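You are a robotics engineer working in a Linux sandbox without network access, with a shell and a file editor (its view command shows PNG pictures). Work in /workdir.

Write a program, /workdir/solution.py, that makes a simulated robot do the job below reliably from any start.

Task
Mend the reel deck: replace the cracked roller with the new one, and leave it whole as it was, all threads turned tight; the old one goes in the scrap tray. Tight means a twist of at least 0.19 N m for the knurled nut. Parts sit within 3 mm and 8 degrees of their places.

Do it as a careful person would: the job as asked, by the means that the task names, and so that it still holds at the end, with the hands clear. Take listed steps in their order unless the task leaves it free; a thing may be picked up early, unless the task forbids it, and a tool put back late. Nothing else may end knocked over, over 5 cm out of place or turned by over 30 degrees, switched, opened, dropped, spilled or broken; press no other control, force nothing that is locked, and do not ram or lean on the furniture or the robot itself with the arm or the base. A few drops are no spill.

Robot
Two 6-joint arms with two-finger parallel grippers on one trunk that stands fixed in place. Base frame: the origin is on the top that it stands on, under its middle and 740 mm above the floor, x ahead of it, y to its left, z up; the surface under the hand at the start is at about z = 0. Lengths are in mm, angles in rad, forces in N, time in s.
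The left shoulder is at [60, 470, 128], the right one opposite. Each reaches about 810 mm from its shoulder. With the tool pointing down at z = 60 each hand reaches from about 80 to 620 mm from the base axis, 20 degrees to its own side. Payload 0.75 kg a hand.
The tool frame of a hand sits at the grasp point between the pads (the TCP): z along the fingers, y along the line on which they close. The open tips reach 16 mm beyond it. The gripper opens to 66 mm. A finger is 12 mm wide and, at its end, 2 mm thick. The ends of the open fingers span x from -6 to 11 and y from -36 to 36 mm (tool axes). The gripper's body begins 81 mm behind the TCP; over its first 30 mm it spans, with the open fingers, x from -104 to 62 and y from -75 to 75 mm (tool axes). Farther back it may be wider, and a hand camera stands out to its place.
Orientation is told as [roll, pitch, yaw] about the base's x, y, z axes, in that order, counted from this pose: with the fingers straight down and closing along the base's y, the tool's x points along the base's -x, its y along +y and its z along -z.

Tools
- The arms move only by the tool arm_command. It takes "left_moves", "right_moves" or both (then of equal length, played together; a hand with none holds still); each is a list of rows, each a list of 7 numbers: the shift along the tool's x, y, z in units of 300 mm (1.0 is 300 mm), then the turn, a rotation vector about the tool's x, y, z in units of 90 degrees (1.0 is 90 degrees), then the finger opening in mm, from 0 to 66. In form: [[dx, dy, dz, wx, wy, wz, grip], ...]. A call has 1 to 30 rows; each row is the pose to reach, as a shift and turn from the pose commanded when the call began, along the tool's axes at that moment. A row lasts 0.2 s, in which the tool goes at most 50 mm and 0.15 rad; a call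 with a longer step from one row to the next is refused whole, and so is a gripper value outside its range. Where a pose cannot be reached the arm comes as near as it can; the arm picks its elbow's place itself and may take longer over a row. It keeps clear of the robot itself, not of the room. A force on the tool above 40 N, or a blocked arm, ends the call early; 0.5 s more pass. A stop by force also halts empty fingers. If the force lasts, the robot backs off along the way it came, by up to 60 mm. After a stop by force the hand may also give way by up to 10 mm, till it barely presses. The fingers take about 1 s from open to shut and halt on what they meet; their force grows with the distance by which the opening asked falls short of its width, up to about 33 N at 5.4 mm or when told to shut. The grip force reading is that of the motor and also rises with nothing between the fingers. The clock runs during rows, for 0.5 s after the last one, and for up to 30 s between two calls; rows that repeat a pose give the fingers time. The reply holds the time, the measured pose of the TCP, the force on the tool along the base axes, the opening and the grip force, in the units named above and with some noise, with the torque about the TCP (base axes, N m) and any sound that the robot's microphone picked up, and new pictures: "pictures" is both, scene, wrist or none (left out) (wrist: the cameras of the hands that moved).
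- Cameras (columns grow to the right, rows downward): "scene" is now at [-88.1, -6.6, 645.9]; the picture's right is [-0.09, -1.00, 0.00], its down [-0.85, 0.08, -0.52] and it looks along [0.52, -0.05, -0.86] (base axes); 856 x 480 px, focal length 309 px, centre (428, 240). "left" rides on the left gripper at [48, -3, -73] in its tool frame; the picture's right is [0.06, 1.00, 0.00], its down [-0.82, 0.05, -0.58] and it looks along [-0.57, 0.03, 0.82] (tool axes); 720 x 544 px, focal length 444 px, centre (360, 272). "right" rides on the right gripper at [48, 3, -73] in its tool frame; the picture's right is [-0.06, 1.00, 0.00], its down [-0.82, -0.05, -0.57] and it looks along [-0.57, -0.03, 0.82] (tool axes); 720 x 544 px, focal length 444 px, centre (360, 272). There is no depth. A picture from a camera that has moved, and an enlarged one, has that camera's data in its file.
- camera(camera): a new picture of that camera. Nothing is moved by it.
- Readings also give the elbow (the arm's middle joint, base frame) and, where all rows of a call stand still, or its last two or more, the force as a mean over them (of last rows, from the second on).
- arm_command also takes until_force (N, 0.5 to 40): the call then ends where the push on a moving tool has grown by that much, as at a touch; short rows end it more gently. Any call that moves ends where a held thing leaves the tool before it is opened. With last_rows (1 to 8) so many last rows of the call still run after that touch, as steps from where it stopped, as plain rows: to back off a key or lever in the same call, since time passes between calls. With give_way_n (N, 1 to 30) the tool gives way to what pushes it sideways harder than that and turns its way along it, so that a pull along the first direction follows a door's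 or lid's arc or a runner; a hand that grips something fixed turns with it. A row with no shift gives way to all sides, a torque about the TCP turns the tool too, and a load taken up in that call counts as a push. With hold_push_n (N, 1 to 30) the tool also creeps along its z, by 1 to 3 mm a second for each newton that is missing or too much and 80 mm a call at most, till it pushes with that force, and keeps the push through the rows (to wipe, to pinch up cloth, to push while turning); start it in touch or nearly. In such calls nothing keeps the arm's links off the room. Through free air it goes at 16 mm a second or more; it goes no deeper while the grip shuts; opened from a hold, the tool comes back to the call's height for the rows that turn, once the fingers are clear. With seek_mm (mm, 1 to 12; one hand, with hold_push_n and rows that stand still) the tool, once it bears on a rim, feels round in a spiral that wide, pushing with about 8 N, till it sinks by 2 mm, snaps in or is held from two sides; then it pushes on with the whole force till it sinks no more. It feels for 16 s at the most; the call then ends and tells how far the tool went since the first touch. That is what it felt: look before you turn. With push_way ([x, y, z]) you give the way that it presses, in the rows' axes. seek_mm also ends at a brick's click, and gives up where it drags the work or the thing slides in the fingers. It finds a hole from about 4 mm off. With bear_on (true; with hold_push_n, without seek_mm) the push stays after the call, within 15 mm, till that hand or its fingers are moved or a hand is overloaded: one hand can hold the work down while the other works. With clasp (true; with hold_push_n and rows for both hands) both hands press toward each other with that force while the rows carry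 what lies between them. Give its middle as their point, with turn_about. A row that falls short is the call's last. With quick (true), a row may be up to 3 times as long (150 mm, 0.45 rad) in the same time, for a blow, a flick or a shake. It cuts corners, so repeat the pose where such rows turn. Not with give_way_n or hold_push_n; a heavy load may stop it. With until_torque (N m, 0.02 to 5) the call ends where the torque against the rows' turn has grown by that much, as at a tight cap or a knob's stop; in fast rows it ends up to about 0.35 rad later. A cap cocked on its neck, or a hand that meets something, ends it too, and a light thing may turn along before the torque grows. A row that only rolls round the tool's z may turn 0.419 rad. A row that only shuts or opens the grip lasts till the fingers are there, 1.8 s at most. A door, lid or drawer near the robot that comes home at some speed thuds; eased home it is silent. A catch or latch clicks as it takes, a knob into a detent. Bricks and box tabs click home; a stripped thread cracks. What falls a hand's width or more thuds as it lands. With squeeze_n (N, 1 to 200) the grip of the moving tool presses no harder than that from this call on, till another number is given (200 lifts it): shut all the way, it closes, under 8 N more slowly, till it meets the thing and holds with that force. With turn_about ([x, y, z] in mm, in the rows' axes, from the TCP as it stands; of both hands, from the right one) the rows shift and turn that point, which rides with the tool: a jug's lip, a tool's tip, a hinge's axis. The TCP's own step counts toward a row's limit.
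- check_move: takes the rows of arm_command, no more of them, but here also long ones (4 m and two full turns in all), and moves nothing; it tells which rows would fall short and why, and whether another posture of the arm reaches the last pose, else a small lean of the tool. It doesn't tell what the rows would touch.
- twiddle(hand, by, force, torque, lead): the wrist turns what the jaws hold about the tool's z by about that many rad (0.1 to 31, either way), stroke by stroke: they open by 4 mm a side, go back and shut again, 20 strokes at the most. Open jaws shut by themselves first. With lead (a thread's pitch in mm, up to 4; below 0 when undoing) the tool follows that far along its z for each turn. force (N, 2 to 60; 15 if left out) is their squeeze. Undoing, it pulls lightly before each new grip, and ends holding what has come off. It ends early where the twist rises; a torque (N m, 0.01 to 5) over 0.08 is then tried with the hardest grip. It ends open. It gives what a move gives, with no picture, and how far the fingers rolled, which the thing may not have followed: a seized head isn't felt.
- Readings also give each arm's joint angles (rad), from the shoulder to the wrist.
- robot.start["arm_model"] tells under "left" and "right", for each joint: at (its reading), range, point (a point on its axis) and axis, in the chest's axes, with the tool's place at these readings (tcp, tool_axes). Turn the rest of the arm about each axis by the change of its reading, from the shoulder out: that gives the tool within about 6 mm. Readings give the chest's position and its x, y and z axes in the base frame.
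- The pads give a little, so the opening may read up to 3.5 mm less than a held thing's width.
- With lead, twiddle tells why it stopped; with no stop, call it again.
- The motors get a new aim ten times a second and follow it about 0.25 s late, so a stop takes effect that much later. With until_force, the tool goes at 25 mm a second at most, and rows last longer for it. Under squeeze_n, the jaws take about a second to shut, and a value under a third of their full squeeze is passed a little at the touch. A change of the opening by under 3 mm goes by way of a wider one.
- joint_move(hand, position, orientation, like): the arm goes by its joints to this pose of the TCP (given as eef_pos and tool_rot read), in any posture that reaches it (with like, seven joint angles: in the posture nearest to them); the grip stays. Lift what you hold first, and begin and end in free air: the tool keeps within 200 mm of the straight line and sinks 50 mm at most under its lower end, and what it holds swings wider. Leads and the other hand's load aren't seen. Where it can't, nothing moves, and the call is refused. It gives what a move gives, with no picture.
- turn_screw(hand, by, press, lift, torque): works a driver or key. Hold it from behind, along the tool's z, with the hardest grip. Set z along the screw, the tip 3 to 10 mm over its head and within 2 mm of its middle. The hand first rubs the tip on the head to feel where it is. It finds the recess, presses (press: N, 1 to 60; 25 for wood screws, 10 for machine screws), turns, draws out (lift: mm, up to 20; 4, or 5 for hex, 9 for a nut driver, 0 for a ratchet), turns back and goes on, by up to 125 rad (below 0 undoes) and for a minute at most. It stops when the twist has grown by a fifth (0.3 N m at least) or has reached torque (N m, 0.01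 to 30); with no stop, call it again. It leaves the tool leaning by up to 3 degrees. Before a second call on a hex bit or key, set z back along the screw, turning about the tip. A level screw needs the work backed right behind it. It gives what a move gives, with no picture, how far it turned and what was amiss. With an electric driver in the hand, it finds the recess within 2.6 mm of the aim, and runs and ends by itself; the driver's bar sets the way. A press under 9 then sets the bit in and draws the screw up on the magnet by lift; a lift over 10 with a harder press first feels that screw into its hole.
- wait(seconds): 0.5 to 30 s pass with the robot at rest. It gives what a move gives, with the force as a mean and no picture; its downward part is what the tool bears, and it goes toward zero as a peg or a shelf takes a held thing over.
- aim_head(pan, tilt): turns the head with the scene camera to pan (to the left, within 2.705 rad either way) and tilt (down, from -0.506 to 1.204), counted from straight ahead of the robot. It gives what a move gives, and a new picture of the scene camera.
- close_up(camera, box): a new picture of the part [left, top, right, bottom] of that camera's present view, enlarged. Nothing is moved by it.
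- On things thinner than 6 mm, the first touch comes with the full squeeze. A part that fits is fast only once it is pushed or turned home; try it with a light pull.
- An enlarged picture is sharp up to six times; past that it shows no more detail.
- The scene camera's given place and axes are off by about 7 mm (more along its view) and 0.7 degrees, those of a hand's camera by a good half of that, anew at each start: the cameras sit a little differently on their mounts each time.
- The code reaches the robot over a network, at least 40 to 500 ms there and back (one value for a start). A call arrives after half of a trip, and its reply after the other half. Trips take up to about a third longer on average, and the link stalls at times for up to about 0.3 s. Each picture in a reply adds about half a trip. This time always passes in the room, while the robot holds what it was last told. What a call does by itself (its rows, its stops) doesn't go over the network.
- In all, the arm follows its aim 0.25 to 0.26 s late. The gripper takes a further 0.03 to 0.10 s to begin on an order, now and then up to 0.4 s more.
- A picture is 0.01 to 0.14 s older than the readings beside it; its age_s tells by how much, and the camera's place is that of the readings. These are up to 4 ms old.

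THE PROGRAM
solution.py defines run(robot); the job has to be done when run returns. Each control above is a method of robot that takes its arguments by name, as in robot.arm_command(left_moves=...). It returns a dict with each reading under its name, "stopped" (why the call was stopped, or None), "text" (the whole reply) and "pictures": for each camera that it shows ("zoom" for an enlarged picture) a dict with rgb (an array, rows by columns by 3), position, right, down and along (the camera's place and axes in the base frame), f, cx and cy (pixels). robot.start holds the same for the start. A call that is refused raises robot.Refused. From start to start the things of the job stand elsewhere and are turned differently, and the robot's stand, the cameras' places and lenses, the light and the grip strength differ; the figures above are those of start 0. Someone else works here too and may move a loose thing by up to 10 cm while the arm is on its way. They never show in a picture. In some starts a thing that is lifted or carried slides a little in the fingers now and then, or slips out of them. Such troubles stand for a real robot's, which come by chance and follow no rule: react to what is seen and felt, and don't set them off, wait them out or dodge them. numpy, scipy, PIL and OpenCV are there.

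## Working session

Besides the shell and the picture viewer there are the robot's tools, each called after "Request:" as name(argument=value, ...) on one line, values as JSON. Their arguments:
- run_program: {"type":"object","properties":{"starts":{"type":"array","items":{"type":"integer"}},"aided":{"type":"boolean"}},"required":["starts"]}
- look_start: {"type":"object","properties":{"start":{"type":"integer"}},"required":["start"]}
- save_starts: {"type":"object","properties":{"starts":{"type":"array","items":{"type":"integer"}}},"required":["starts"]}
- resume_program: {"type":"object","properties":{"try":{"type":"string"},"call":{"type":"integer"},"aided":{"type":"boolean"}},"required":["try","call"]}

Start 0 reads:
clock: 0.0
left_eef_pos: [339.1, 105.1, 267.0]
left_tool_rot: [0.011, 0.007, -0.002]
left_ft_force: [-0.2, -0.4, -0.5]
left_moment: [-0.04, -0.01, 0.01]
left_gripper_width: 66.0
left_gripper_force: 0.0
left_joint angles: [0.918, 0.412, 0.0, 0.862, 0.0, 1.88, 0.916]
left_elbow: [166.0, 330.8, 378.9]
right_eef_pos: [308.7, -173.7, 266.9]
right_tool_rot: [-0.01, 0.009, 0.0]
right_ft_force: [0.8, 0.2, 1.0]
right_moment: [0.02, -0.02, 0.0]
right_gripper_width: 66.0
right_gripper_force: 0.1
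right_joint angles: [0.873, 0.115, 0.0, 1.299, 0.002, 1.744, 0.871]
right_elbow: [120.0, -397.9, 419.0]
chest position: [0.1, -0.1, 128.2]
chest axes: [[1.0, -0.0004, 0.0], [0.0004, 1.0, 0.0], [0.0, 0.0, 1.0]]
head pan, tilt: [-0.093, 1.026]
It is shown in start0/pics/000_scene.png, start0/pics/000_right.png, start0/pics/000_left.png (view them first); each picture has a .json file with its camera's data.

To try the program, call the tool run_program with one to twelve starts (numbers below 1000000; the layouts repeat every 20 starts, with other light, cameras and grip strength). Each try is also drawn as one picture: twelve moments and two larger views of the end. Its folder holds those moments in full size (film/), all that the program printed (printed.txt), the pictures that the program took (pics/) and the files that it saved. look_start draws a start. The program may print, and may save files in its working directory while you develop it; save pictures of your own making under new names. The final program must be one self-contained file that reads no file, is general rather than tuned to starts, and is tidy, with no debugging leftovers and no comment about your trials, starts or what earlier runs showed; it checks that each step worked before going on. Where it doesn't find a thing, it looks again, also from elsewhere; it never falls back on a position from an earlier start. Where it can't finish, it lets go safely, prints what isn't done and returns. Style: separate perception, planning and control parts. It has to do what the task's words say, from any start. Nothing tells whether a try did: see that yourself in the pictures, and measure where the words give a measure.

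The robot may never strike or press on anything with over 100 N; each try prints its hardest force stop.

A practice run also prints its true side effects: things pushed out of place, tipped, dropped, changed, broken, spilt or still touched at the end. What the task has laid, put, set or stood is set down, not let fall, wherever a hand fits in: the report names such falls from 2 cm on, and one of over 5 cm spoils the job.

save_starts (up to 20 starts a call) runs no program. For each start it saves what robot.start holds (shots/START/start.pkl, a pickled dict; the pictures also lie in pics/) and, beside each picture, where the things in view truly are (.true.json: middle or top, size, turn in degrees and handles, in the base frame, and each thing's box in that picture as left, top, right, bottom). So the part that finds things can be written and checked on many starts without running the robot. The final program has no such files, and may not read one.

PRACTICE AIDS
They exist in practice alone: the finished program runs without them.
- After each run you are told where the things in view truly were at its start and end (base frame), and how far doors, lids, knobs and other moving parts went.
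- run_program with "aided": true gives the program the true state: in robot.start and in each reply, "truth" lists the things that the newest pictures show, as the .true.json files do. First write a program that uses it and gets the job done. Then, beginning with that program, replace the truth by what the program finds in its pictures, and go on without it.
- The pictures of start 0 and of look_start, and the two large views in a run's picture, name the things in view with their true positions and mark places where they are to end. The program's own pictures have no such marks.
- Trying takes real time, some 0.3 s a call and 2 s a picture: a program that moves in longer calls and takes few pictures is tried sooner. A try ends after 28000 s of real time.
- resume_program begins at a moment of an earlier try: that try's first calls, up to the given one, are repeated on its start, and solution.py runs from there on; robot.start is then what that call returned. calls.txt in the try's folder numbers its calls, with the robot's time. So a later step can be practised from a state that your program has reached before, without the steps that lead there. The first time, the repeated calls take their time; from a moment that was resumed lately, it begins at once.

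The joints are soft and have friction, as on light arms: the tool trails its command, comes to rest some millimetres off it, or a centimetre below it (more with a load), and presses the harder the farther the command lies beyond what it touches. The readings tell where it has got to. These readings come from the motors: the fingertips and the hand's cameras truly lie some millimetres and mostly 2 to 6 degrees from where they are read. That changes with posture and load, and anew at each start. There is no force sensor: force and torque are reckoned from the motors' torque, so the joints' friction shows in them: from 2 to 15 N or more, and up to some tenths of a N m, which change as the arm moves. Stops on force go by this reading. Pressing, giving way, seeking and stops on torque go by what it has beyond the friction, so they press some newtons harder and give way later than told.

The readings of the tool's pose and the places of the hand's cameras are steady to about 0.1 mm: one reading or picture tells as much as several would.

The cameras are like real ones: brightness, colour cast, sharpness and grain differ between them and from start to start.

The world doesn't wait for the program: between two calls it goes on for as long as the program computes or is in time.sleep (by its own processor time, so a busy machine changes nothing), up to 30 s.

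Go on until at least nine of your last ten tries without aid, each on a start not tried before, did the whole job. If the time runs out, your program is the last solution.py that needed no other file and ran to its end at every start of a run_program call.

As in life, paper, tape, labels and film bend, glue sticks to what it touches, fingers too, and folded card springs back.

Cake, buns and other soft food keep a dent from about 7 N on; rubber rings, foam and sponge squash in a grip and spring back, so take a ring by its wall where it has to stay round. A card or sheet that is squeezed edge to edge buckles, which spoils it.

```bash
cd /workdir && ls -laR . | head -50 && cat start0/pics/*.json; nproc; free -g; python3 -V; pip list 2>/dev/null
```

```text
.:
total 16
drwxr-xr-x  4 agent agent 4096 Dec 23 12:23 .
drwxr-xr-x 22 root  root  4096 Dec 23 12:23 ..
drwxr-xr-x  2 agent agent 4096 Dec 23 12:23 pics
drwxr-xr-x  3 agent agent 4096 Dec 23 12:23 start0

./pics:
total 8
drwxr-xr-x 2 agent agent 4096 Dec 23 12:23 .
drwxr-xr-x 4 agent agent 4096 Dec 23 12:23 ..

./start0:
total 12
drwxr-xr-x 3 agent agent 4096 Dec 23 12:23 .
drwxr-xr-x 4 agent agent 4096 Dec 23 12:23 ..
drwxr-xr-x 2 agent agent 4096 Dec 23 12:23 pics

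./start0/pics:
total 1556
drwxr-xr-x 2 agent agent   4096 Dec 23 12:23 .
drwxr-xr-x 3 agent agent   4096 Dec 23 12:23 ..
-rw-r--r-- 1 agent agent    193 Jan  1  1970 000_left.json
-rw-r--r-- 1 agent agent 427533 Jan  1  1970 000_left.png
-rw-r--r-- 1 agent agent    197 Jan  1  1970 000_right.json
-rw-r--r-- 1 agent agent 449296 Jan  1  1970 000_right.png
-rw-r--r-- 1 agent agent    194 Jan  1  1970 000_scene.json
-rw-r--r-- 1 agent agent 691928 Jan  1  1970 000_scene.png
{"position": [291.4, 102.0, 341.5], "right": [-0.0578, 0.9983, 0.0086], "down": [0.8205, 0.0426, 0.57], "along": [0.5687, 0.0399, -0.8216], "f": 444.5, "cx": 360.0, "cy": 272.0, "age_s": 0.044}{"position": [261.1, -169.1, 339.8], "right": [0.0608, 0.998, -0.0119], "down": [0.8216, -0.0432, 0.5683], "along": [0.5667, -0.0443, -0.8227], "f": 444.5, "cx": 360.0, "cy": 272.0, "age_s": 0.041}{"position": [-88.1, -6.6, 645.9], "right": [-0.0924, -0.9957, 0.0], "down": [-0.8518, 0.079, -0.5178], "along": [0.5156, -0.0478, -0.8555], "f": 309.1, "cx": 428.0, "cy": 240.0, "age_s": 0.043}2
               total        used        free      shared  buff/cache   available
Mem:               3           0           3           0           0           3
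Swap:              0           0           0
Python 3.13.15
```

View /workdir/start0/pics/000_scene.png

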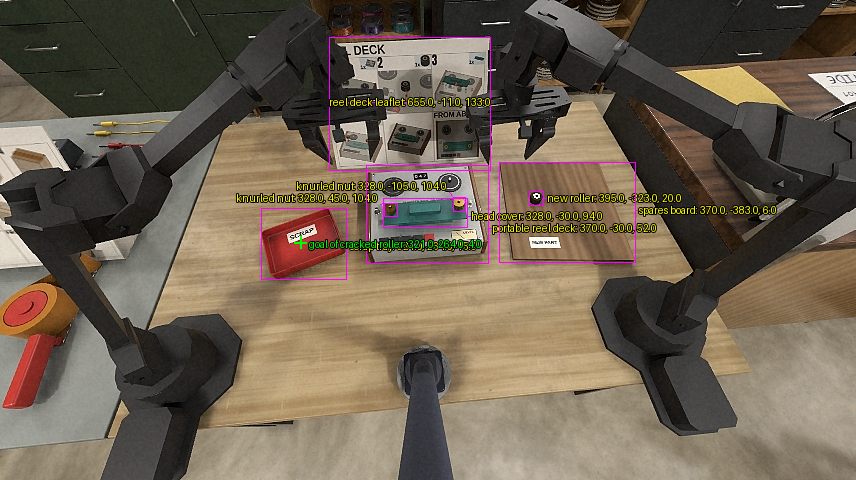

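View /workdir/start0/pics/000_right.png

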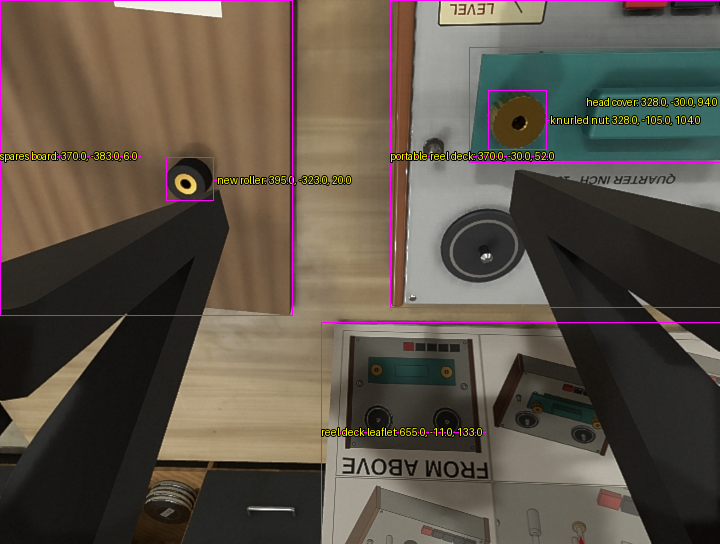

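View /workdir/start0/pics/000_left.png

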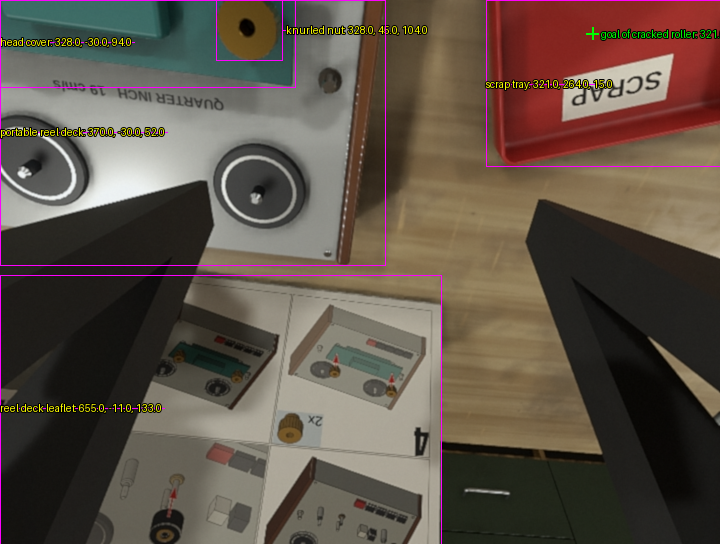

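Request:
save_starts(starts=[0,1,2,3,4,5,6,7,8,9,10,11,12,13,14,15,16,17,18,19])

```text
shots/0: start.pkl, pics/000_scene.true.json, pics/000_right.true.json, pics/000_left.true.json
shots/1: start.pkl, pics/000_scene.true.json, pics/000_right.true.json, pics/000_left.true.json
shots/2: start.pkl, pics/000_scene.true.json, pics/000_right.true.json, pics/000_left.true.json
shots/3: start.pkl, pics/000_scene.true.json, pics/000_right.true.json, pics/000_left.true.json
shots/4: start.pkl, pics/000_scene.true.json, pics/000_right.true.json, pics/000_left.true.json
shots/5: start.pkl, pics/000_scene.true.json, pics/000_right.true.json, pics/000_left.true.json
shots/6: start.pkl, pics/000_scene.true.json, pics/000_right.true.json, pics/000_left.true.json
shots/7: start.pkl, pics/000_scene.true.json, pics/000_right.true.json, pics/000_left.true.json
shots/8: start.pkl, pics/000_scene.true.json, pics/000_right.true.json, pics/000_left.true.json
shots/9: start.pkl, pics/000_scene.true.json, pics/000_right.true.json, pics/000_left.true.json
shots/10: start.pkl, pics/000_scene.true.json, pics/000_right.true.json, pics/000_left.true.json
shots/11: start.pkl, pics/000_scene.true.json, pics/000_right.true.json, pics/000_left.true.json
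shots/12: start.pkl, pics/000_scene.true.json, pics/000_right.true.json, pics/000_left.true.json
shots/13: start.pkl, pics/000_scene.true.json, pics/000_right.true.json, pics/000_left.true.json
shots/14: start.pkl, pics/000_scene.true.json, pics/000_right.true.json, pics/000_left.true.json
shots/15: start.pkl, pics/000_scene.true.json, pics/000_right.true.json, pics/000_left.true.json
shots/16: start.pkl, pics/000_scene.true.json, pics/000_right.true.json, pics/000_left.true.json
shots/17: start.pkl, pics/000_scene.true.json, pics/000_right.true.json, pics/000_left.true.json
shots/18: start.pkl, pics/000_scene.true.json, pics/000_right.true.json, pics/000_left.true.json
shots/19: start.pkl, pics/000_scene.true.json, pics/000_right.true.json, pics/000_left.true.json
```

```bash
cd /workdir && python3 -c "
import numpy, scipy, cv2, PIL
print(numpy.__version__, scipy.__version__, cv2.__version__, PIL.__version__)
try:
    import matplotlib; print('mpl')
except Exception as e: print(e)
"; ls; ls shots shots/0 shots/0/pics; cat shots/0/pics/*scene.true.json
```

```text
2.3.5 1.16.1 4.12.0 12.3.0
No module named 'matplotlib'
pics
shots
start0
shots:
0
1
10
11
12
13
14
15
16
17
18
19
2
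3
4
5
6
7
8
9

shots/0:
pics
start.pkl

shots/0/pics:
000_left.json
000_left.png
000_left.true.json
000_right.json
000_right.png
000_right.true.json
000_scene.json
000_scene.png
000_scene.true.json
{"time_s": 0.0, "things": [{"name": "new roller", "centre": [395.0, -323.0, 20.0], "size": [30.0, 30.0, 18.0], "yaw": -61.0, "tilt": 0, "foot_top_z": [11.0, 29.0], "box": [529, 191, 543, 205]}, {"name": "head cover", "centre": [328.0, -30.0, 94.0], "size": [184.0, 56.0, 27.0], "yaw": -90.0, "tilt": 0, "foot_top_z": [80.0, 107.0], "box": [383, 198, 467, 227]}, {"name": "knurled nut", "centre": [328.0, 45.0, 104.0], "size": [26.0, 26.0, 23.0], "yaw": -90.0, "tilt": 0, "foot_top_z": [93.0, 116.0], "box": [384, 203, 397, 216]}, {"name": "knurled nut", "centre": [328.0, -105.0, 104.0], "size": [26.0, 26.0, 23.0], "yaw": -90.0, "tilt": 0, "foot_top_z": [93.0, 116.0], "box": [453, 197, 465, 211]}, {"name": "scrap tray inside", "top": [321.0, 264.0, 4.0], "size": [156.0, 116.0], "yaw": -70.0}, {"name": "portable reel deck", "centre": [370.0, -30.0, 52.0], "size": [270.0, 234.0, 104.0], "yaw": -90.0, "tilt": 0, "foot_top_z": [0.0, 104.0], "box": [366, 165, 488, 263]}, {"name": "scrap tray", "centre": [321.0, 264.0, 15.0], "size": [170.0, 130.0, 30.0], "yaw": -70.0, "tilt": 0, "foot_top_z": [0.0, 30.0], "box": [261, 208, 346, 279]}, {"name": "spares board", "centre": [370.0, -383.0, 6.0], "size": [280.0, 310.0, 11.0], "yaw": -96.0, "tilt": 0, "foot_top_z": [0.0, 11.0], "box": [499, 162, 635, 262]}, {"name": "reel deck leaflet", "centre": [655.0, -11.0, 133.0], "size": [420.0, 193.0, 265.0], "yaw": -91.0, "tilt": 0, "foot_top_z": [0.0, 265.0], "box": [329, 37, 490, 170]}]}
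```

```bash
cd /workdir && python3 -c "
import pickle, json, numpy as np
s=pickle.load(open('shots/0/start.pkl','rb'))
for k,v in s.items():
    if k=='pictures':
        for c,p in v.items(): print(c,{a:(b if a!='rgb' else b.shape) for a,b in p.items()})
    else: print(k,':',v)
for i in range(20):
    t=json.load(open(f'shots/{i}/pics/000_scene.true.json'))
    print(i)
    for th in t['things']:
        print('   ',th['name'],th.get('centre',th.get('top')),th['size'],th['yaw'],th.get('foot_top_z'))
"
```

```text
stopped : None
text : clock: 0.0
left_eef_pos: [339.1, 105.1, 267.0]
left_tool_rot: [0.011, 0.007, -0.002]
left_ft_force: [-0.2, -0.4, -0.5]
left_moment: [-0.04, -0.01, 0.01]
left_gripper_width: 66.0
left_gripper_force: 0.0
left_joint angles: [0.918, 0.412, 0.0, 0.862, 0.0, 1.88, 0.916]
left_elbow: [166.0, 330.8, 378.9]
right_eef_pos: [308.7, -173.7, 266.9]
right_tool_rot: [-0.01, 0.009, 0.0]
right_ft_force: [0.8, 0.2, 1.0]
right_moment: [0.02, -0.02, 0.0]
right_gripper_width: 66.0
right_gripper_force: 0.1
right_joint angles: [0.873, 0.115, 0.0, 1.299, 0.002, 1.744, 0.871]
right_elbow: [120.0, -397.9, 419.0]
chest position: [0.1, -0.1, 128.2]
chest axes: [[1.0, -0.0004, 0.0], [0.0004, 1.0, 0.0], [0.0, 0.0, 1.0]]
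head pan, tilt: [-0.093, 1.026]
clock : 0.0
left_eef_pos : [339.1, 105.1, 267.0]
left_tool_rot : [0.011, 0.007, -0.002]
left_ft_force : [-0.2, -0.4, -0.5]
left_moment : [-0.04, -0.01, 0.01]
left_gripper_width : 66.0
left_gripper_force : 0.0
left_joint angles : [0.918, 0.412, 0.0, 0.862, 0.0, 1.88, 0.916]
left_elbow : [166.0, 330.8, 378.9]
right_eef_pos : [308.7, -173.7, 266.9]
right_tool_rot : [-0.01, 0.009, 0.0]
right_ft_force : [0.8, 0.2, 1.0]
right_moment : [0.02, -0.02, 0.0]
right_gripper_width : 66.0
right_gripper_force : 0.1
right_joint angles : [0.873, 0.115, 0.0, 1.299, 0.002, 1.744, 0.871]
right_elbow : [120.0, -397.9, 419.0]
chest position : [0.1, -0.1, 128.2]
chest axes : [[1.0, -0.0004, 0.0], [0.0004, 1.0, 0.0], [0.0, 0.0, 1.0]]
head pan, tilt : [-0.093, 1.026]
scene {'position': array([-88.1,  -6.6, 645.9]), 'right': array([-0.0924, -0.9957,  0.    ]), 'down': array([-0.8518,  0.079 , -0.5178]), 'along': array([ 0.5156, -0.0478, -0.8555]), 'f': 309.1, 'cx': 428.0, 'cy': 240.0, 'age_s': 0.043, 'rgb': (480, 856, 3)}
right {'position': array([ 261.1, -169.1,  339.8]), 'right': array([ 0.0608,  0.998 , -0.0119]), 'down': array([ 0.8216, -0.0432,  0.5683]), 'along': array([ 0.5667, -0.0443, -0.8227]), 'f': 444.5, 'cx': 360.0, 'cy': 272.0, 'age_s': 0.041, 'rgb': (544, 720, 3)}
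left {'position': array([291.4, 102. , 341.5]), 'right': array([-0.0578,  0.9983,  0.0086]), 'down': array([0.8205, 0.0426, 0.57  ]), 'along': array([ 0.5687,  0.0399, -0.8216]), 'f': 444.5, 'cx': 360.0, 'cy': 272.0, 'age_s': 0.044, 'rgb': (544, 720, 3)}
arm_model : {'left': {'at': [0.91787, 0.41225, 0.0, 0.86202, 0.0, 1.87972, 0.91612], 'range': [[-3.05433, 3.05433], [-1.81514, 1.22173], [0.0, 0.0], [0.03491, 3.10669], [-3.05433, 3.05433], [-1.8326, 2.19911], [-3.05433, 3.05433]], 'point': [[60.0, 470.0, -48.0], [60.0, 470.0, 0.0], [60.0, 470.0, 0.0], [166.2, 331.2, 251.1], [282.3, 179.3, 309.5], [340.4, 103.3, 338.7], [339.6, 104.3, 234.0]], 'axis': [[0.0, 0.0, -1.0], [0.7943, 0.6075, 0.0], [0.0, 0.0, 0.0], [0.7943, 0.6075, 0.0], [-0.581, 0.7597, -0.2923], [0.7943, 0.6075, 0.0], [0.0076, -0.0098, 0.9999]], 'slides': [False, False, False, False, False, False, False], 'tcp': [339.0, 105.3, 139.0], 'tool_axes': [[-1.0, 0.001, 0.0068], [0.001, 1.0, 0.0098], [-0.0068, 0.0098, -0.9999]]}, 'right': {'at': [0.87197, 0.11467, 0.0, 1.29765, 0.00105, 1.74323, 0.87109], 'range': [[-3.05433, 3.05433], [-1.81514, 1.22173], [0.0, 0.0], [0.03491, 3.10669], [-3.05433, 3.05433], [-1.8326, 2.19911], [-3.05433, 3.05433]], 'point': [[60.0, -470.0, -48.0], [60.0, -470.0, 0.0], [60.0, -470.0, 0.0], [120.1, -398.4, 291.3], [247.2, -247.3, 322.8], [310.7, -171.7, 338.6], [309.7, -172.7, 233.9]], 'axis': [[0.0, 0.0, 1.0], [-0.7656, 0.6434, 0.0], [0.0, 0.0, 0.0], [-0.7656, 0.6434, 0.0], [0.6353, 0.756, 0.1579], [-0.7657, 0.6432, 0.001], [-0.0097, -0.01, -0.9999]], 'slides': [False, False, False, False, False, False, False], 'tcp': [308.9, -173.7, 138.9], 'tool_axes': [[-1.0, -0.0001, 0.0089], [-0.0002, 1.0, -0.01], [-0.0089, -0.01, -0.9999]]}}
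0
    new roller [395.0, -323.0, 20.0] [30.0, 30.0, 18.0] -61.0 [11.0, 29.0]
    head cover [328.0, -30.0, 94.0] [184.0, 56.0, 27.0] -90.0 [80.0, 107.0]
    knurled nut [328.0, 45.0, 104.0] [26.0, 26.0, 23.0] -90.0 [93.0, 116.0]
    knurled nut [328.0, -105.0, 104.0] [26.0, 26.0, 23.0] -90.0 [93.0, 116.0]
    scrap tray inside [321.0, 264.0, 4.0] [156.0, 116.0] -70.0 None
    portable reel deck [370.0, -30.0, 52.0] [270.0, 234.0, 104.0] -90.0 [0.0, 104.0]
    scrap tray [321.0, 264.0, 15.0] [170.0, 130.0, 30.0] -70.0 [0.0, 30.0]
    spares board [370.0, -383.0, 6.0] [280.0, 310.0, 11.0] -96.0 [0.0, 11.0]
    reel deck leaflet [655.0, -11.0, 133.0] [420.0, 193.0, 265.0] -91.0 [0.0, 265.0]
1
    new roller [362.0, -173.0, 20.0] [30.0, 30.0, 18.0] -120.0 [11.0, 29.0]
    head cover [328.0, 20.0, 94.0] [184.0, 56.0, 27.0] -90.0 [80.0, 107.0]
    knurled nut [328.0, 95.0, 104.0] [26.0, 26.0, 23.0] -90.0 [93.0, 116.0]
    knurled nut [328.0, -55.0, 104.0] [26.0, 26.0, 23.0] -90.0 [93.0, 116.0]
    scrap tray inside [405.0, 362.0, 4.0] [156.0, 116.0] -100.0 None
    portable reel deck [370.0, 20.0, 52.0] [270.0, 234.0, 104.0] -90.0 [0.0, 104.0]
    spares board [359.0, -292.0, 6.0] [280.0, 310.0, 11.0] -82.0 [0.0, 11.0]
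    scrap tray [405.0, 362.0, 15.0] [170.0, 130.0, 30.0] -100.0 [0.0, 30.0]
    reel deck leaflet [645.0, 98.0, 133.0] [420.0, 193.0, 265.0] -88.0 [0.0, 265.0]
2
    new roller [327.0, -354.0, 20.0] [30.0, 30.0, 18.0] 65.0 [11.0, 29.0]
    head cover [328.0, -30.0, 94.0] [184.0, 56.0, 27.0] -90.0 [80.0, 107.0]
    knurled nut [328.0, 45.0, 104.0] [26.0, 26.0, 23.0] -90.0 [93.0, 116.0]
    knurled nut [328.0, -105.0, 104.0] [26.0, 26.0, 23.0] -90.0 [93.0, 116.0]
    scrap tray inside [461.0, 312.0, 4.0] [156.0, 116.0] -80.0 None
    portable reel deck [370.0, -30.0, 52.0] [270.0, 234.0, 104.0] -90.0 [0.0, 104.0]
    spares board [360.0, -335.0, 6.0] [280.0, 310.0, 11.0] -95.0 [0.0, 11.0]
    scrap tray [461.0, 312.0, 15.0] [170.0, 130.0, 30.0] -80.0 [0.0, 30.0]
    reel deck leaflet [677.0, -19.0, 133.0] [420.0, 193.0, 265.0] -88.0 [0.0, 265.0]
3
    new roller [231.0, -276.0, 20.0] [30.0, 30.0, 18.0] -26.0 [11.0, 29.0]
    head cover [328.0, 20.0, 94.0] [184.0, 56.0, 27.0] -90.0 [80.0, 107.0]
    knurled nut [328.0, 95.0, 104.0] [26.0, 26.0, 23.0] -90.0 [93.0, 116.0]
    knurled nut [328.0, -55.0, 104.0] [26.0, 26.0, 23.0] -90.0 [93.0, 116.0]
    scrap tray inside [437.0, 302.0, 4.0] [156.0, 116.0] -76.0 None
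    portable reel deck [370.0, 20.0, 52.0] [270.0, 234.0, 104.0] -90.0 [0.0, 104.0]
    spares board [328.0, -284.0, 6.0] [280.0, 310.0, 11.0] -86.0 [0.0, 11.0]
    scrap tray [437.0, 302.0, 15.0] [170.0, 130.0, 30.0] -76.0 [0.0, 30.0]
    reel deck leaflet [662.0, -12.0, 133.0] [420.0, 193.0, 265.0] -95.0 [0.0, 265.0]
4
    new roller [381.0, -307.0, 20.0] [30.0, 30.0, 18.0] -8.0 [11.0, 29.0]
    head cover [328.0, 20.0, 94.0] [184.0, 56.0, 27.0] -90.0 [80.0, 107.0]
    knurled nut [328.0, 95.0, 104.0] [26.0, 26.0, 23.0] -90.0 [93.0, 116.0]
    knurled nut [328.0, -55.0, 104.0] [26.0, 26.0, 23.0] -90.0 [93.0, 116.0]
    scrap tray inside [326.0, 343.0, 4.0] [156.0, 116.0] -120.0 None
    portable reel deck [370.0, 20.0, 52.0] [270.0, 234.0, 104.0] -90.0 [0.0, 104.0]
    spares board [376.0, -325.0, 6.0] [280.0, 310.0, 11.0] -90.0 [0.0, 11.0]
    scrap tray [326.0, 343.0, 15.0] [170.0, 130.0, 30.0] -120.0 [0.0, 30.0]
    reel deck leaflet [656.0, -53.0, 133.0] [420.0, 193.0, 265.0] -88.0 [0.0, 265.0]
5
    new roller [227.0, -334.0, 20.0] [30.0, 30.0, 18.0] -54.0 [11.0, 29.0]
    head cover [278.0, 20.0, 94.0] [184.0, 56.0, 27.0] -90.0 [80.0, 107.0]
    knurled nut [278.0, 95.0, 104.0] [26.0, 26.0, 23.0] -90.0 [93.0, 116.0]
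    knurled nut [278.0, -55.0, 104.0] [26.0, 26.0, 23.0] -90.0 [93.0, 116.0]
    scrap tray inside [349.0, 305.0, 4.0] [156.0, 116.0] -85.0 None
    portable reel deck [320.0, 20.0, 52.0] [270.0, 234.0, 104.0] -90.0 [0.0, 104.0]
    scrap tray [349.0, 305.0, 15.0] [170.0, 130.0, 30.0] -85.0 [0.0, 30.0]
    spares board [296.0, -310.0, 6.0] [280.0, 310.0, 11.0] -95.0 [0.0, 11.0]
    reel deck leaflet [600.0, 144.0, 133.0] [420.0, 193.0, 265.0] -86.0 [0.0, 265.0]
6
    new roller [214.0, -251.0, 20.0] [30.0, 30.0, 18.0] -140.0 [11.0, 29.0]
    head cover [278.0, 20.0, 94.0] [184.0, 56.0, 27.0] -90.0 [80.0, 107.0]
    knurled nut [278.0, 95.0, 104.0] [26.0, 26.0, 23.0] -90.0 [93.0, 116.0]
    knurled nut [278.0, -55.0, 104.0] [26.0, 26.0, 23.0] -90.0 [93.0, 116.0]
    scrap tray inside [415.0, 337.0, 4.0] [156.0, 116.0] -84.0 None
    portable reel deck [320.0, 20.0, 52.0] [270.0, 234.0, 104.0] -90.0 [0.0, 104.0]
    reel deck leaflet [595.0, -11.0, 133.0] [420.0, 193.0, 265.0] -89.0 [0.0, 265.0]
    spares board [316.0, -291.0, 6.0] [280.0, 310.0, 11.0] -86.0 [0.0, 11.0]
    scrap tray [415.0, 337.0, 15.0] [170.0, 130.0, 30.0] -84.0 [0.0, 30.0]
7
    new roller [282.0, -271.0, 20.0] [30.0, 30.0, 18.0] 141.0 [11.0, 29.0]
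    head cover [328.0, -30.0, 94.0] [184.0, 56.0, 27.0] -90.0 [80.0, 107.0]
    knurled nut [328.0, 45.0, 104.0] [26.0, 26.0, 23.0] -90.0 [93.0, 116.0]
    knurled nut [328.0, -105.0, 104.0] [26.0, 26.0, 23.0] -90.0 [93.0, 116.0]
    scrap tray inside [332.0, 245.0, 4.0] [156.0, 116.0] -76.0 None
    portable reel deck [370.0, -30.0, 52.0] [270.0, 234.0, 104.0] -90.0 [0.0, 104.0]
    scrap tray [332.0, 245.0, 15.0] [170.0, 130.0, 30.0] -76.0 [0.0, 30.0]
    spares board [369.0, -362.0, 6.0] [280.0, 310.0, 11.0] -87.0 [0.0, 11.0]
    reel deck leaflet [672.0, 60.0, 133.0] [420.0, 193.0, 265.0] -93.0 [0.0, 265.0]
8
    new roller [297.0, -315.0, 20.0] [30.0, 30.0, 18.0] -28.0 [11.0, 29.0]
    head cover [278.0, -80.0, 94.0] [184.0, 56.0, 27.0] -90.0 [80.0, 107.0]
    knurled nut [278.0, -5.0, 104.0] [26.0, 26.0, 23.0] -90.0 [93.0, 116.0]
    knurled nut [278.0, -155.0, 104.0] [26.0, 26.0, 23.0] -90.0 [93.0, 116.0]
    scrap tray inside [359.0, 234.0, 4.0] [156.0, 116.0] -95.0 None
    portable reel deck [320.0, -80.0, 52.0] [270.0, 234.0, 104.0] -90.0 [0.0, 104.0]
    scrap tray [359.0, 234.0, 15.0] [170.0, 130.0, 30.0] -95.0 [0.0, 30.0]
    spares board [296.0, -394.0, 6.0] [280.0, 310.0, 11.0] -97.0 [0.0, 11.0]
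    reel deck leaflet [620.0, -66.0, 133.0] [420.0, 193.0, 265.0] -85.0 [0.0, 265.0]
9
    new roller [336.0, -370.0, 20.0] [30.0, 30.0, 18.0] 135.0 [11.0, 29.0]
    head cover [328.0, -30.0, 94.0] [184.0, 56.0, 27.0] -90.0 [80.0, 107.0]
    knurled nut [328.0, 45.0, 104.0] [26.0, 26.0, 23.0] -90.0 [93.0, 116.0]
    knurled nut [328.0, -105.0, 104.0] [26.0, 26.0, 23.0] -90.0 [93.0, 116.0]
    scrap tray inside [357.0, 312.0, 4.0] [156.0, 116.0] -58.0 None
    portable reel deck [370.0, -30.0, 52.0] [270.0, 234.0, 104.0] -90.0 [0.0, 104.0]
    reel deck leaflet [619.0, 92.0, 133.0] [420.0, 193.0, 265.0] -87.0 [0.0, 265.0]
    spares board [340.0, -363.0, 6.0] [280.0, 310.0, 11.0] -78.0 [0.0, 11.0]
    scrap tray [357.0, 312.0, 15.0] [170.0, 130.0, 30.0] -58.0 [0.0, 30.0]
10
    new roller [277.0, -258.0, 20.0] [30.0, 30.0, 18.0] 142.0 [11.0, 29.0]
    head cover [278.0, 20.0, 94.0] [184.0, 56.0, 27.0] -90.0 [80.0, 107.0]
    knurled nut [278.0, 95.0, 104.0] [26.0, 26.0, 23.0] -90.0 [93.0, 116.0]
    knurled nut [278.0, -55.0, 104.0] [26.0, 26.0, 23.0] -90.0 [93.0, 116.0]
    scrap tray inside [428.0, 337.0, 4.0] [156.0, 116.0] -97.0 None
    portable reel deck [320.0, 20.0, 52.0] [270.0, 234.0, 104.0] -90.0 [0.0, 104.0]
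    spares board [330.0, -288.0, 6.0] [280.0, 310.0, 11.0] -91.0 [0.0, 11.0]
    reel deck leaflet [609.0, -5.0, 133.0] [420.0, 193.0, 265.0] -87.0 [0.0, 265.0]
    scrap tray [428.0, 337.0, 15.0] [170.0, 130.0, 30.0] -97.0 [0.0, 30.0]
11
    new roller [330.0, -298.0, 20.0] [30.0, 30.0, 18.0] -54.0 [11.0, 29.0]
    head cover [278.0, -80.0, 94.0] [184.0, 56.0, 27.0] -90.0 [80.0, 107.0]
    knurled nut [278.0, -5.0, 104.0] [26.0, 26.0, 23.0] -90.0 [93.0, 116.0]
    knurled nut [278.0, -155.0, 104.0] [26.0, 26.0, 23.0] -90.0 [93.0, 116.0]
    scrap tray inside [321.0, 226.0, 4.0] [156.0, 116.0] -91.0 None
    portable reel deck [320.0, -80.0, 52.0] [270.0, 234.0, 104.0] -90.0 [0.0, 104.0]
    spares board [306.0, -389.0, 6.0] [280.0, 310.0, 11.0] -90.0 [0.0, 11.0]
    scrap tray [321.0, 226.0, 15.0] [170.0, 130.0, 30.0] -91.0 [0.0, 30.0]
    reel deck leaflet [611.0, -83.0, 133.0] [420.0, 193.0, 265.0] -92.0 [0.0, 265.0]Traceback (most recent call last):
  File "<string>", line 12, in <module>
    print('   ',th['name'],th.get('centre',th.get('top')),th['size'],th['yaw'],th.get('foot_top_z'))
                                                          ~~^^^^^^^^
KeyError: 'size'
```

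```bash
cd /workdir && mkdir -p view && python3 -c "
from PIL import Image
for k in range(2):
    W=Image.new('RGB',(3*620,4*330))
    for j,i in enumerate(range(k*10,k*10+10)):
        im=Image.open(f'shots/{i}/pics/000_scene.png').crop((118,0,738,330))
        W.paste(im,((j%3)*620,(j//3)*330))
    W.save(f'view/all{k}.png')
"
```

```text
(no output)
```

```bash
cd /workdir && python3 -c "
import pickle, json, numpy as np
for i in range(11,20):
    t=json.load(open(f'shots/{i}/pics/000_scene.true.json'))
    print(i)
    for th in t['things']:
        if 'size' not in th: print(th); continue
        if th['name'] in ('scrap tray inside','head cover'): continue
        print('   ',th['name'],th.get('centre',th.get('top')),th['size'],th['yaw'])
for i in range(20):
    s=pickle.load(open(f'shots/{i}/start.pkl','rb'))
    print(i,s['left_eef_pos'],s['right_eef_pos'],s['chest position'],s['head pan, tilt'],s['pictures']['scene']['position'],s['pictures']['scene']['f'],s['pictures']['left']['f'],s['pictures']['right']['f'], s['arm_model']['left']['point'][0], s['arm_model']['right']['point'][0])
"
```

```text
11
    new roller [330.0, -298.0, 20.0] [30.0, 30.0, 18.0] -54.0
    knurled nut [278.0, -5.0, 104.0] [26.0, 26.0, 23.0] -90.0
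    knurled nut [278.0, -155.0, 104.0] [26.0, 26.0, 23.0] -90.0
    portable reel deck [320.0, -80.0, 52.0] [270.0, 234.0, 104.0] -90.0
    spares board [306.0, -389.0, 6.0] [280.0, 310.0, 11.0] -90.0
    scrap tray [321.0, 226.0, 15.0] [170.0, 130.0, 30.0] -91.0
    reel deck leaflet [611.0, -83.0, 133.0] [420.0, 193.0, 265.0] -92.0
{'name': 'patch lead', 'centre': [550.0, 708.0, 3.0], 'corners': [[533.0, 631.0, 2.0], [565.0, 634.0, 2.0], [572.0, 801.0, 7.0], [528.0, 801.0, 7.0]], 'top_z': 7.0, 'box': [6, 84, 101, 107]}
    return box leaflet [369.0, 850.0, 133.0] [420.0, 193.0, 265.0] -90.0
{'name': 'patch lead', 'centre': [655.0, 707.0, 3.0], 'corners': [[635.0, 629.0, 2.0], [669.0, 626.0, 2.0], [677.0, 801.0, 7.0], [633.0, 801.0, 7.0]], 'top_z': 7.0, 'box': [23, 48, 116, 69]}
    red tape gun [109.0, 724.0, 29.0] [307.0, 125.0, 58.0] 10.0
12
    new roller [349.0, -302.0, 20.0] [30.0, 30.0, 18.0] -104.0
    knurled nut [278.0, 95.0, 104.0] [26.0, 26.0, 23.0] -90.0
    knurled nut [278.0, -55.0, 104.0] [26.0, 26.0, 23.0] -90.0
    portable reel deck [320.0, 20.0, 52.0] [270.0, 234.0, 104.0] -90.0
    scrap tray [320.0, 351.0, 15.0] [170.0, 130.0, 30.0] -101.0
    reel deck leaflet [571.0, 89.0, 133.0] [420.0, 193.0, 265.0] -94.0
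    spares board [317.0, -325.0, 6.0] [280.0, 310.0, 11.0] -97.0
13
    new roller [193.0, -339.0, 20.0] [30.0, 30.0, 18.0] -137.0
    knurled nut [278.0, 45.0, 104.0] [26.0, 26.0, 23.0] -90.0
    knurled nut [278.0, -105.0, 104.0] [26.0, 26.0, 23.0] -90.0
    portable reel deck [320.0, -30.0, 52.0] [270.0, 234.0, 104.0] -90.0
    spares board [293.0, -332.0, 6.0] [280.0, 310.0, 11.0] -86.0
    scrap tray [288.0, 300.0, 15.0] [170.0, 130.0, 30.0] -95.0
    reel deck leaflet [620.0, 7.0, 133.0] [420.0, 193.0, 265.0] -93.0
14
    new roller [191.0, -259.0, 20.0] [30.0, 30.0, 18.0] 49.0
    knurled nut [278.0, 95.0, 104.0] [26.0, 26.0, 23.0] -90.0
    knurled nut [278.0, -55.0, 104.0] [26.0, 26.0, 23.0] -90.0
    portable reel deck [320.0, 20.0, 52.0] [270.0, 234.0, 104.0] -90.0
    scrap tray [292.0, 355.0, 15.0] [170.0, 130.0, 30.0] -59.0
    spares board [276.0, -293.0, 6.0] [280.0, 310.0, 11.0] -91.0
    reel deck leaflet [573.0, 54.0, 133.0] [420.0, 193.0, 265.0] -91.0
15
    new roller [235.0, -218.0, 20.0] [30.0, 30.0, 18.0] 71.0
    knurled nut [328.0, 45.0, 104.0] [26.0, 26.0, 23.0] -90.0
    knurled nut [328.0, -105.0, 104.0] [26.0, 26.0, 23.0] -90.0
    portable reel deck [370.0, -30.0, 52.0] [270.0, 234.0, 104.0] -90.0
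    scrap tray [462.0, 261.0, 15.0] [170.0, 130.0, 30.0] -88.0
    spares board [344.0, -346.0, 6.0] [280.0, 310.0, 11.0] -95.0
    reel deck leaflet [658.0, 10.0, 133.0] [420.0, 193.0, 265.0] -92.0
16
    new roller [329.0, -190.0, 20.0] [30.0, 30.0, 18.0] 99.0
    knurled nut [278.0, 95.0, 104.0] [26.0, 26.0, 23.0] -90.0
    knurled nut [278.0, -55.0, 104.0] [26.0, 26.0, 23.0] -90.0
    portable reel deck [320.0, 20.0, 52.0] [270.0, 234.0, 104.0] -90.0
    spares board [320.0, -292.0, 6.0] [280.0, 310.0, 11.0] -86.0
    reel deck leaflet [617.0, -88.0, 133.0] [420.0, 193.0, 265.0] -89.0
    scrap tray [270.0, 365.0, 15.0] [170.0, 130.0, 30.0] -63.0
17
    new roller [323.0, -333.0, 20.0] [30.0, 30.0, 18.0] -12.0
    knurled nut [328.0, 45.0, 104.0] [26.0, 26.0, 23.0] -90.0
    knurled nut [328.0, -105.0, 104.0] [26.0, 26.0, 23.0] -90.0
    portable reel deck [370.0, -30.0, 52.0] [270.0, 234.0, 104.0] -90.0
    spares board [373.0, -340.0, 6.0] [280.0, 310.0, 11.0] -85.0
    scrap tray [322.0, 318.0, 15.0] [170.0, 130.0, 30.0] -59.0
    reel deck leaflet [664.0, 52.0, 133.0] [420.0, 193.0, 265.0] -94.0
18
    new roller [229.0, -231.0, 20.0] [30.0, 30.0, 18.0] 1.0
    knurled nut [328.0, 45.0, 104.0] [26.0, 26.0, 23.0] -90.0
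    knurled nut [328.0, -105.0, 104.0] [26.0, 26.0, 23.0] -90.0
    portable reel deck [370.0, -30.0, 52.0] [270.0, 234.0, 104.0] -90.0
    spares board [338.0, -349.0, 6.0] [280.0, 310.0, 11.0] -79.0
    scrap tray [407.0, 300.0, 15.0] [170.0, 130.0, 30.0] -85.0
    reel deck leaflet [659.0, 7.0, 133.0] [420.0, 193.0, 265.0] -91.0
19
    new roller [281.0, -373.0, 20.0] [30.0, 30.0, 18.0] -95.0
    knurled nut [328.0, 45.0, 104.0] [26.0, 26.0, 23.0] -90.0
    knurled nut [328.0, -105.0, 104.0] [26.0, 26.0, 23.0] -90.0
    portable reel deck [370.0, -30.0, 52.0] [270.0, 234.0, 104.0] -90.0
    scrap tray [405.0, 296.0, 15.0] [170.0, 130.0, 30.0] -60.0
    reel deck leaflet [642.0, 33.0, 133.0] [420.0, 193.0, 265.0] -85.0
    spares board [354.0, -379.0, 6.0] [280.0, 310.0, 11.0] -77.0
0 [339.1, 105.1, 267.0] [308.7, -173.7, 266.9] [0.1, -0.1, 128.2] [-0.093, 1.026] [-88.1  -6.6 645.9] 309.1 444.5 444.5 [60.0, 470.0, -48.0] [60.0, -470.0, -48.0]
1 [313.7, 164.3, 267.6] [333.4, -119.9, 266.5] [-0.1, 0.1, 128.0] [0.499, 1.033] [-97.   34.3 645.4] 321.9 444.5 444.5 [60.0, 470.0, -48.0] [60.0, -470.0, -48.0]
2 [325.7, 139.4, 266.1] [305.0, -180.6, 267.2] [-0.0, -0.2, 128.0] [-0.155, 0.805] [-74.9 -13.3 663.6] 347.6 444.5 444.5 [60.0, 470.0, -48.0] [60.0, -470.0, -48.0]
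3 [306.9, 177.7, 302.2] [330.2, -130.0, 266.7] [-0.1, -0.0, 128.0] [0.25, 0.925] [-83.4  19.5 653.6] 323.4 444.5 444.5 [60.0, 470.0, -48.0] [60.0, -470.0, -48.0]
4 [310.3, 171.5, 291.1] [331.9, -124.8, 267.1] [0.1, 0.0, 127.9] [0.073, 0.974] [-84.4   5.6 649.8] 320.7 444.5 444.5 [60.0, 470.0, -48.0] [60.0, -470.0, -48.0]
5 [314.6, 162.7, 267.7] [330.1, -127.5, 266.8] [0.1, -0.0, 128.1] [0.01, 1.018] [-87.1   0.7 646.7] 380.4 444.5 444.5 [60.0, 470.0, -48.0] [60.0, -470.0, -48.0]
6 [312.2, 167.8, 297.0] [342.7, -90.5, 266.4] [0.0, -0.0, 128.2] [0.368, 1.052] [-94.4  25.4 644.1] 339.2 444.5 444.5 [60.0, 470.0, -48.0] [60.0, -470.0, -48.0]
7 [340.5, 98.1, 265.8] [305.4, -179.0, 267.7] [0.0, 0.0, 127.9] [-0.089, 0.829] [-75.6  -7.5 661.5] 304.2 444.5 444.5 [60.0, 470.0, -48.0] [60.0, -470.0, -48.0]
8 [288.5, 35.5, 266.0] [294.7, -196.1, 308.5] [-0.0, 0.1, 128.0] [-0.197, 1.073] [-92.5 -13.5 642.6] 323.8 444.5 444.5 [60.0, 470.0, -48.0] [60.0, -470.0, -48.0]
9 [344.3, 87.4, 266.4] [321.6, -147.9, 266.7] [-0.2, 0.0, 128.0] [0.044, 0.983] [-84.8   3.4 649.2] 395.6 444.5 444.5 [60.0, 470.0, -48.0] [60.0, -470.0, -48.0]
10 [319.6, 153.8, 267.7] [337.6, -107.6, 266.7] [0.0, -0.1, 128.1] [0.089, 0.958] [-83.5   6.9 651. ] 383.8 444.5 444.5 [60.0, 470.0, -48.0] [60.0, -470.0, -48.0]
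11 [396.7, 470.4, 264.0] [295.4, -195.9, 267.7] [-0.2, 0.0, 127.9] [-0.077, 1.169] [-98.8  -4.7 636.4] 391.7 444.5 444.5 [60.0, 470.0, -48.0] [60.0, -470.0, -48.0]
12 [308.0, 175.9, 267.9] [281.4, -72.2, 294.5] [0.0, -0.0, 128.0] [0.082, 0.988] [-85.3   6.2 648.9] 379.1 444.5 444.5 [60.0, 470.0, -48.0] [60.0, -470.0, -48.0]
13 [328.1, 133.8, 267.1] [297.1, -193.0, 268.0] [-0.1, 0.0, 127.9] [0.026, 0.974] [-84.    2.1 649.5] 348.8 444.5 444.5 [60.0, 470.0, -48.0] [60.0, -470.0, -48.0]
14 [295.3, 195.4, 268.2] [333.0, -122.2, 266.2] [-0.1, -0.1, 127.8] [0.178, 0.888] [-79.9  14.4 656.6] 344.9 444.5 444.5 [60.0, 470.0, -48.0] [60.0, -470.0, -48.0]
15 [337.8, 108.5, 266.5] [263.8, -120.7, 294.3] [0.0, -0.1, 128.1] [-0.265, 0.833] [-78.4 -22.2 661.3] 337.3 444.5 444.5 [60.0, 470.0, -48.0] [60.0, -470.0, -48.0]
16 [318.1, 157.0, 267.8] [334.3, -117.5, 266.3] [0.0, 0.1, 128.0] [0.096, 0.974] [-84.5   7.3 649.9] 340.3 444.5 444.5 [60.0, 470.0, -48.0] [60.0, -470.0, -48.0]
17 [330.6, 128.3, 266.3] [310.9, -170.2, 267.4] [0.0, 0.0, 127.9] [0.232, 0.955] [-85.   17.8 651.3] 332.4 444.5 444.5 [60.0, 470.0, -48.0] [60.0, -470.0, -48.0]
18 [334.5, 118.0, 266.6] [308.4, -174.5, 267.7] [-0.1, 0.1, 128.1] [0.061, 0.951] [-82.8   4.8 651.7] 357.4 444.5 444.5 [60.0, 470.0, -48.0] [60.0, -470.0, -48.0]
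19 [339.1, 104.3, 266.3] [312.8, -167.0, 303.9] [0.2, 0.0, 127.9] [-0.059, 0.826] [-75.2  -5.  661.8] 328.3 444.5 444.5 [60.0, 470.0, -48.0] [60.0, -470.0, -48.0]
```

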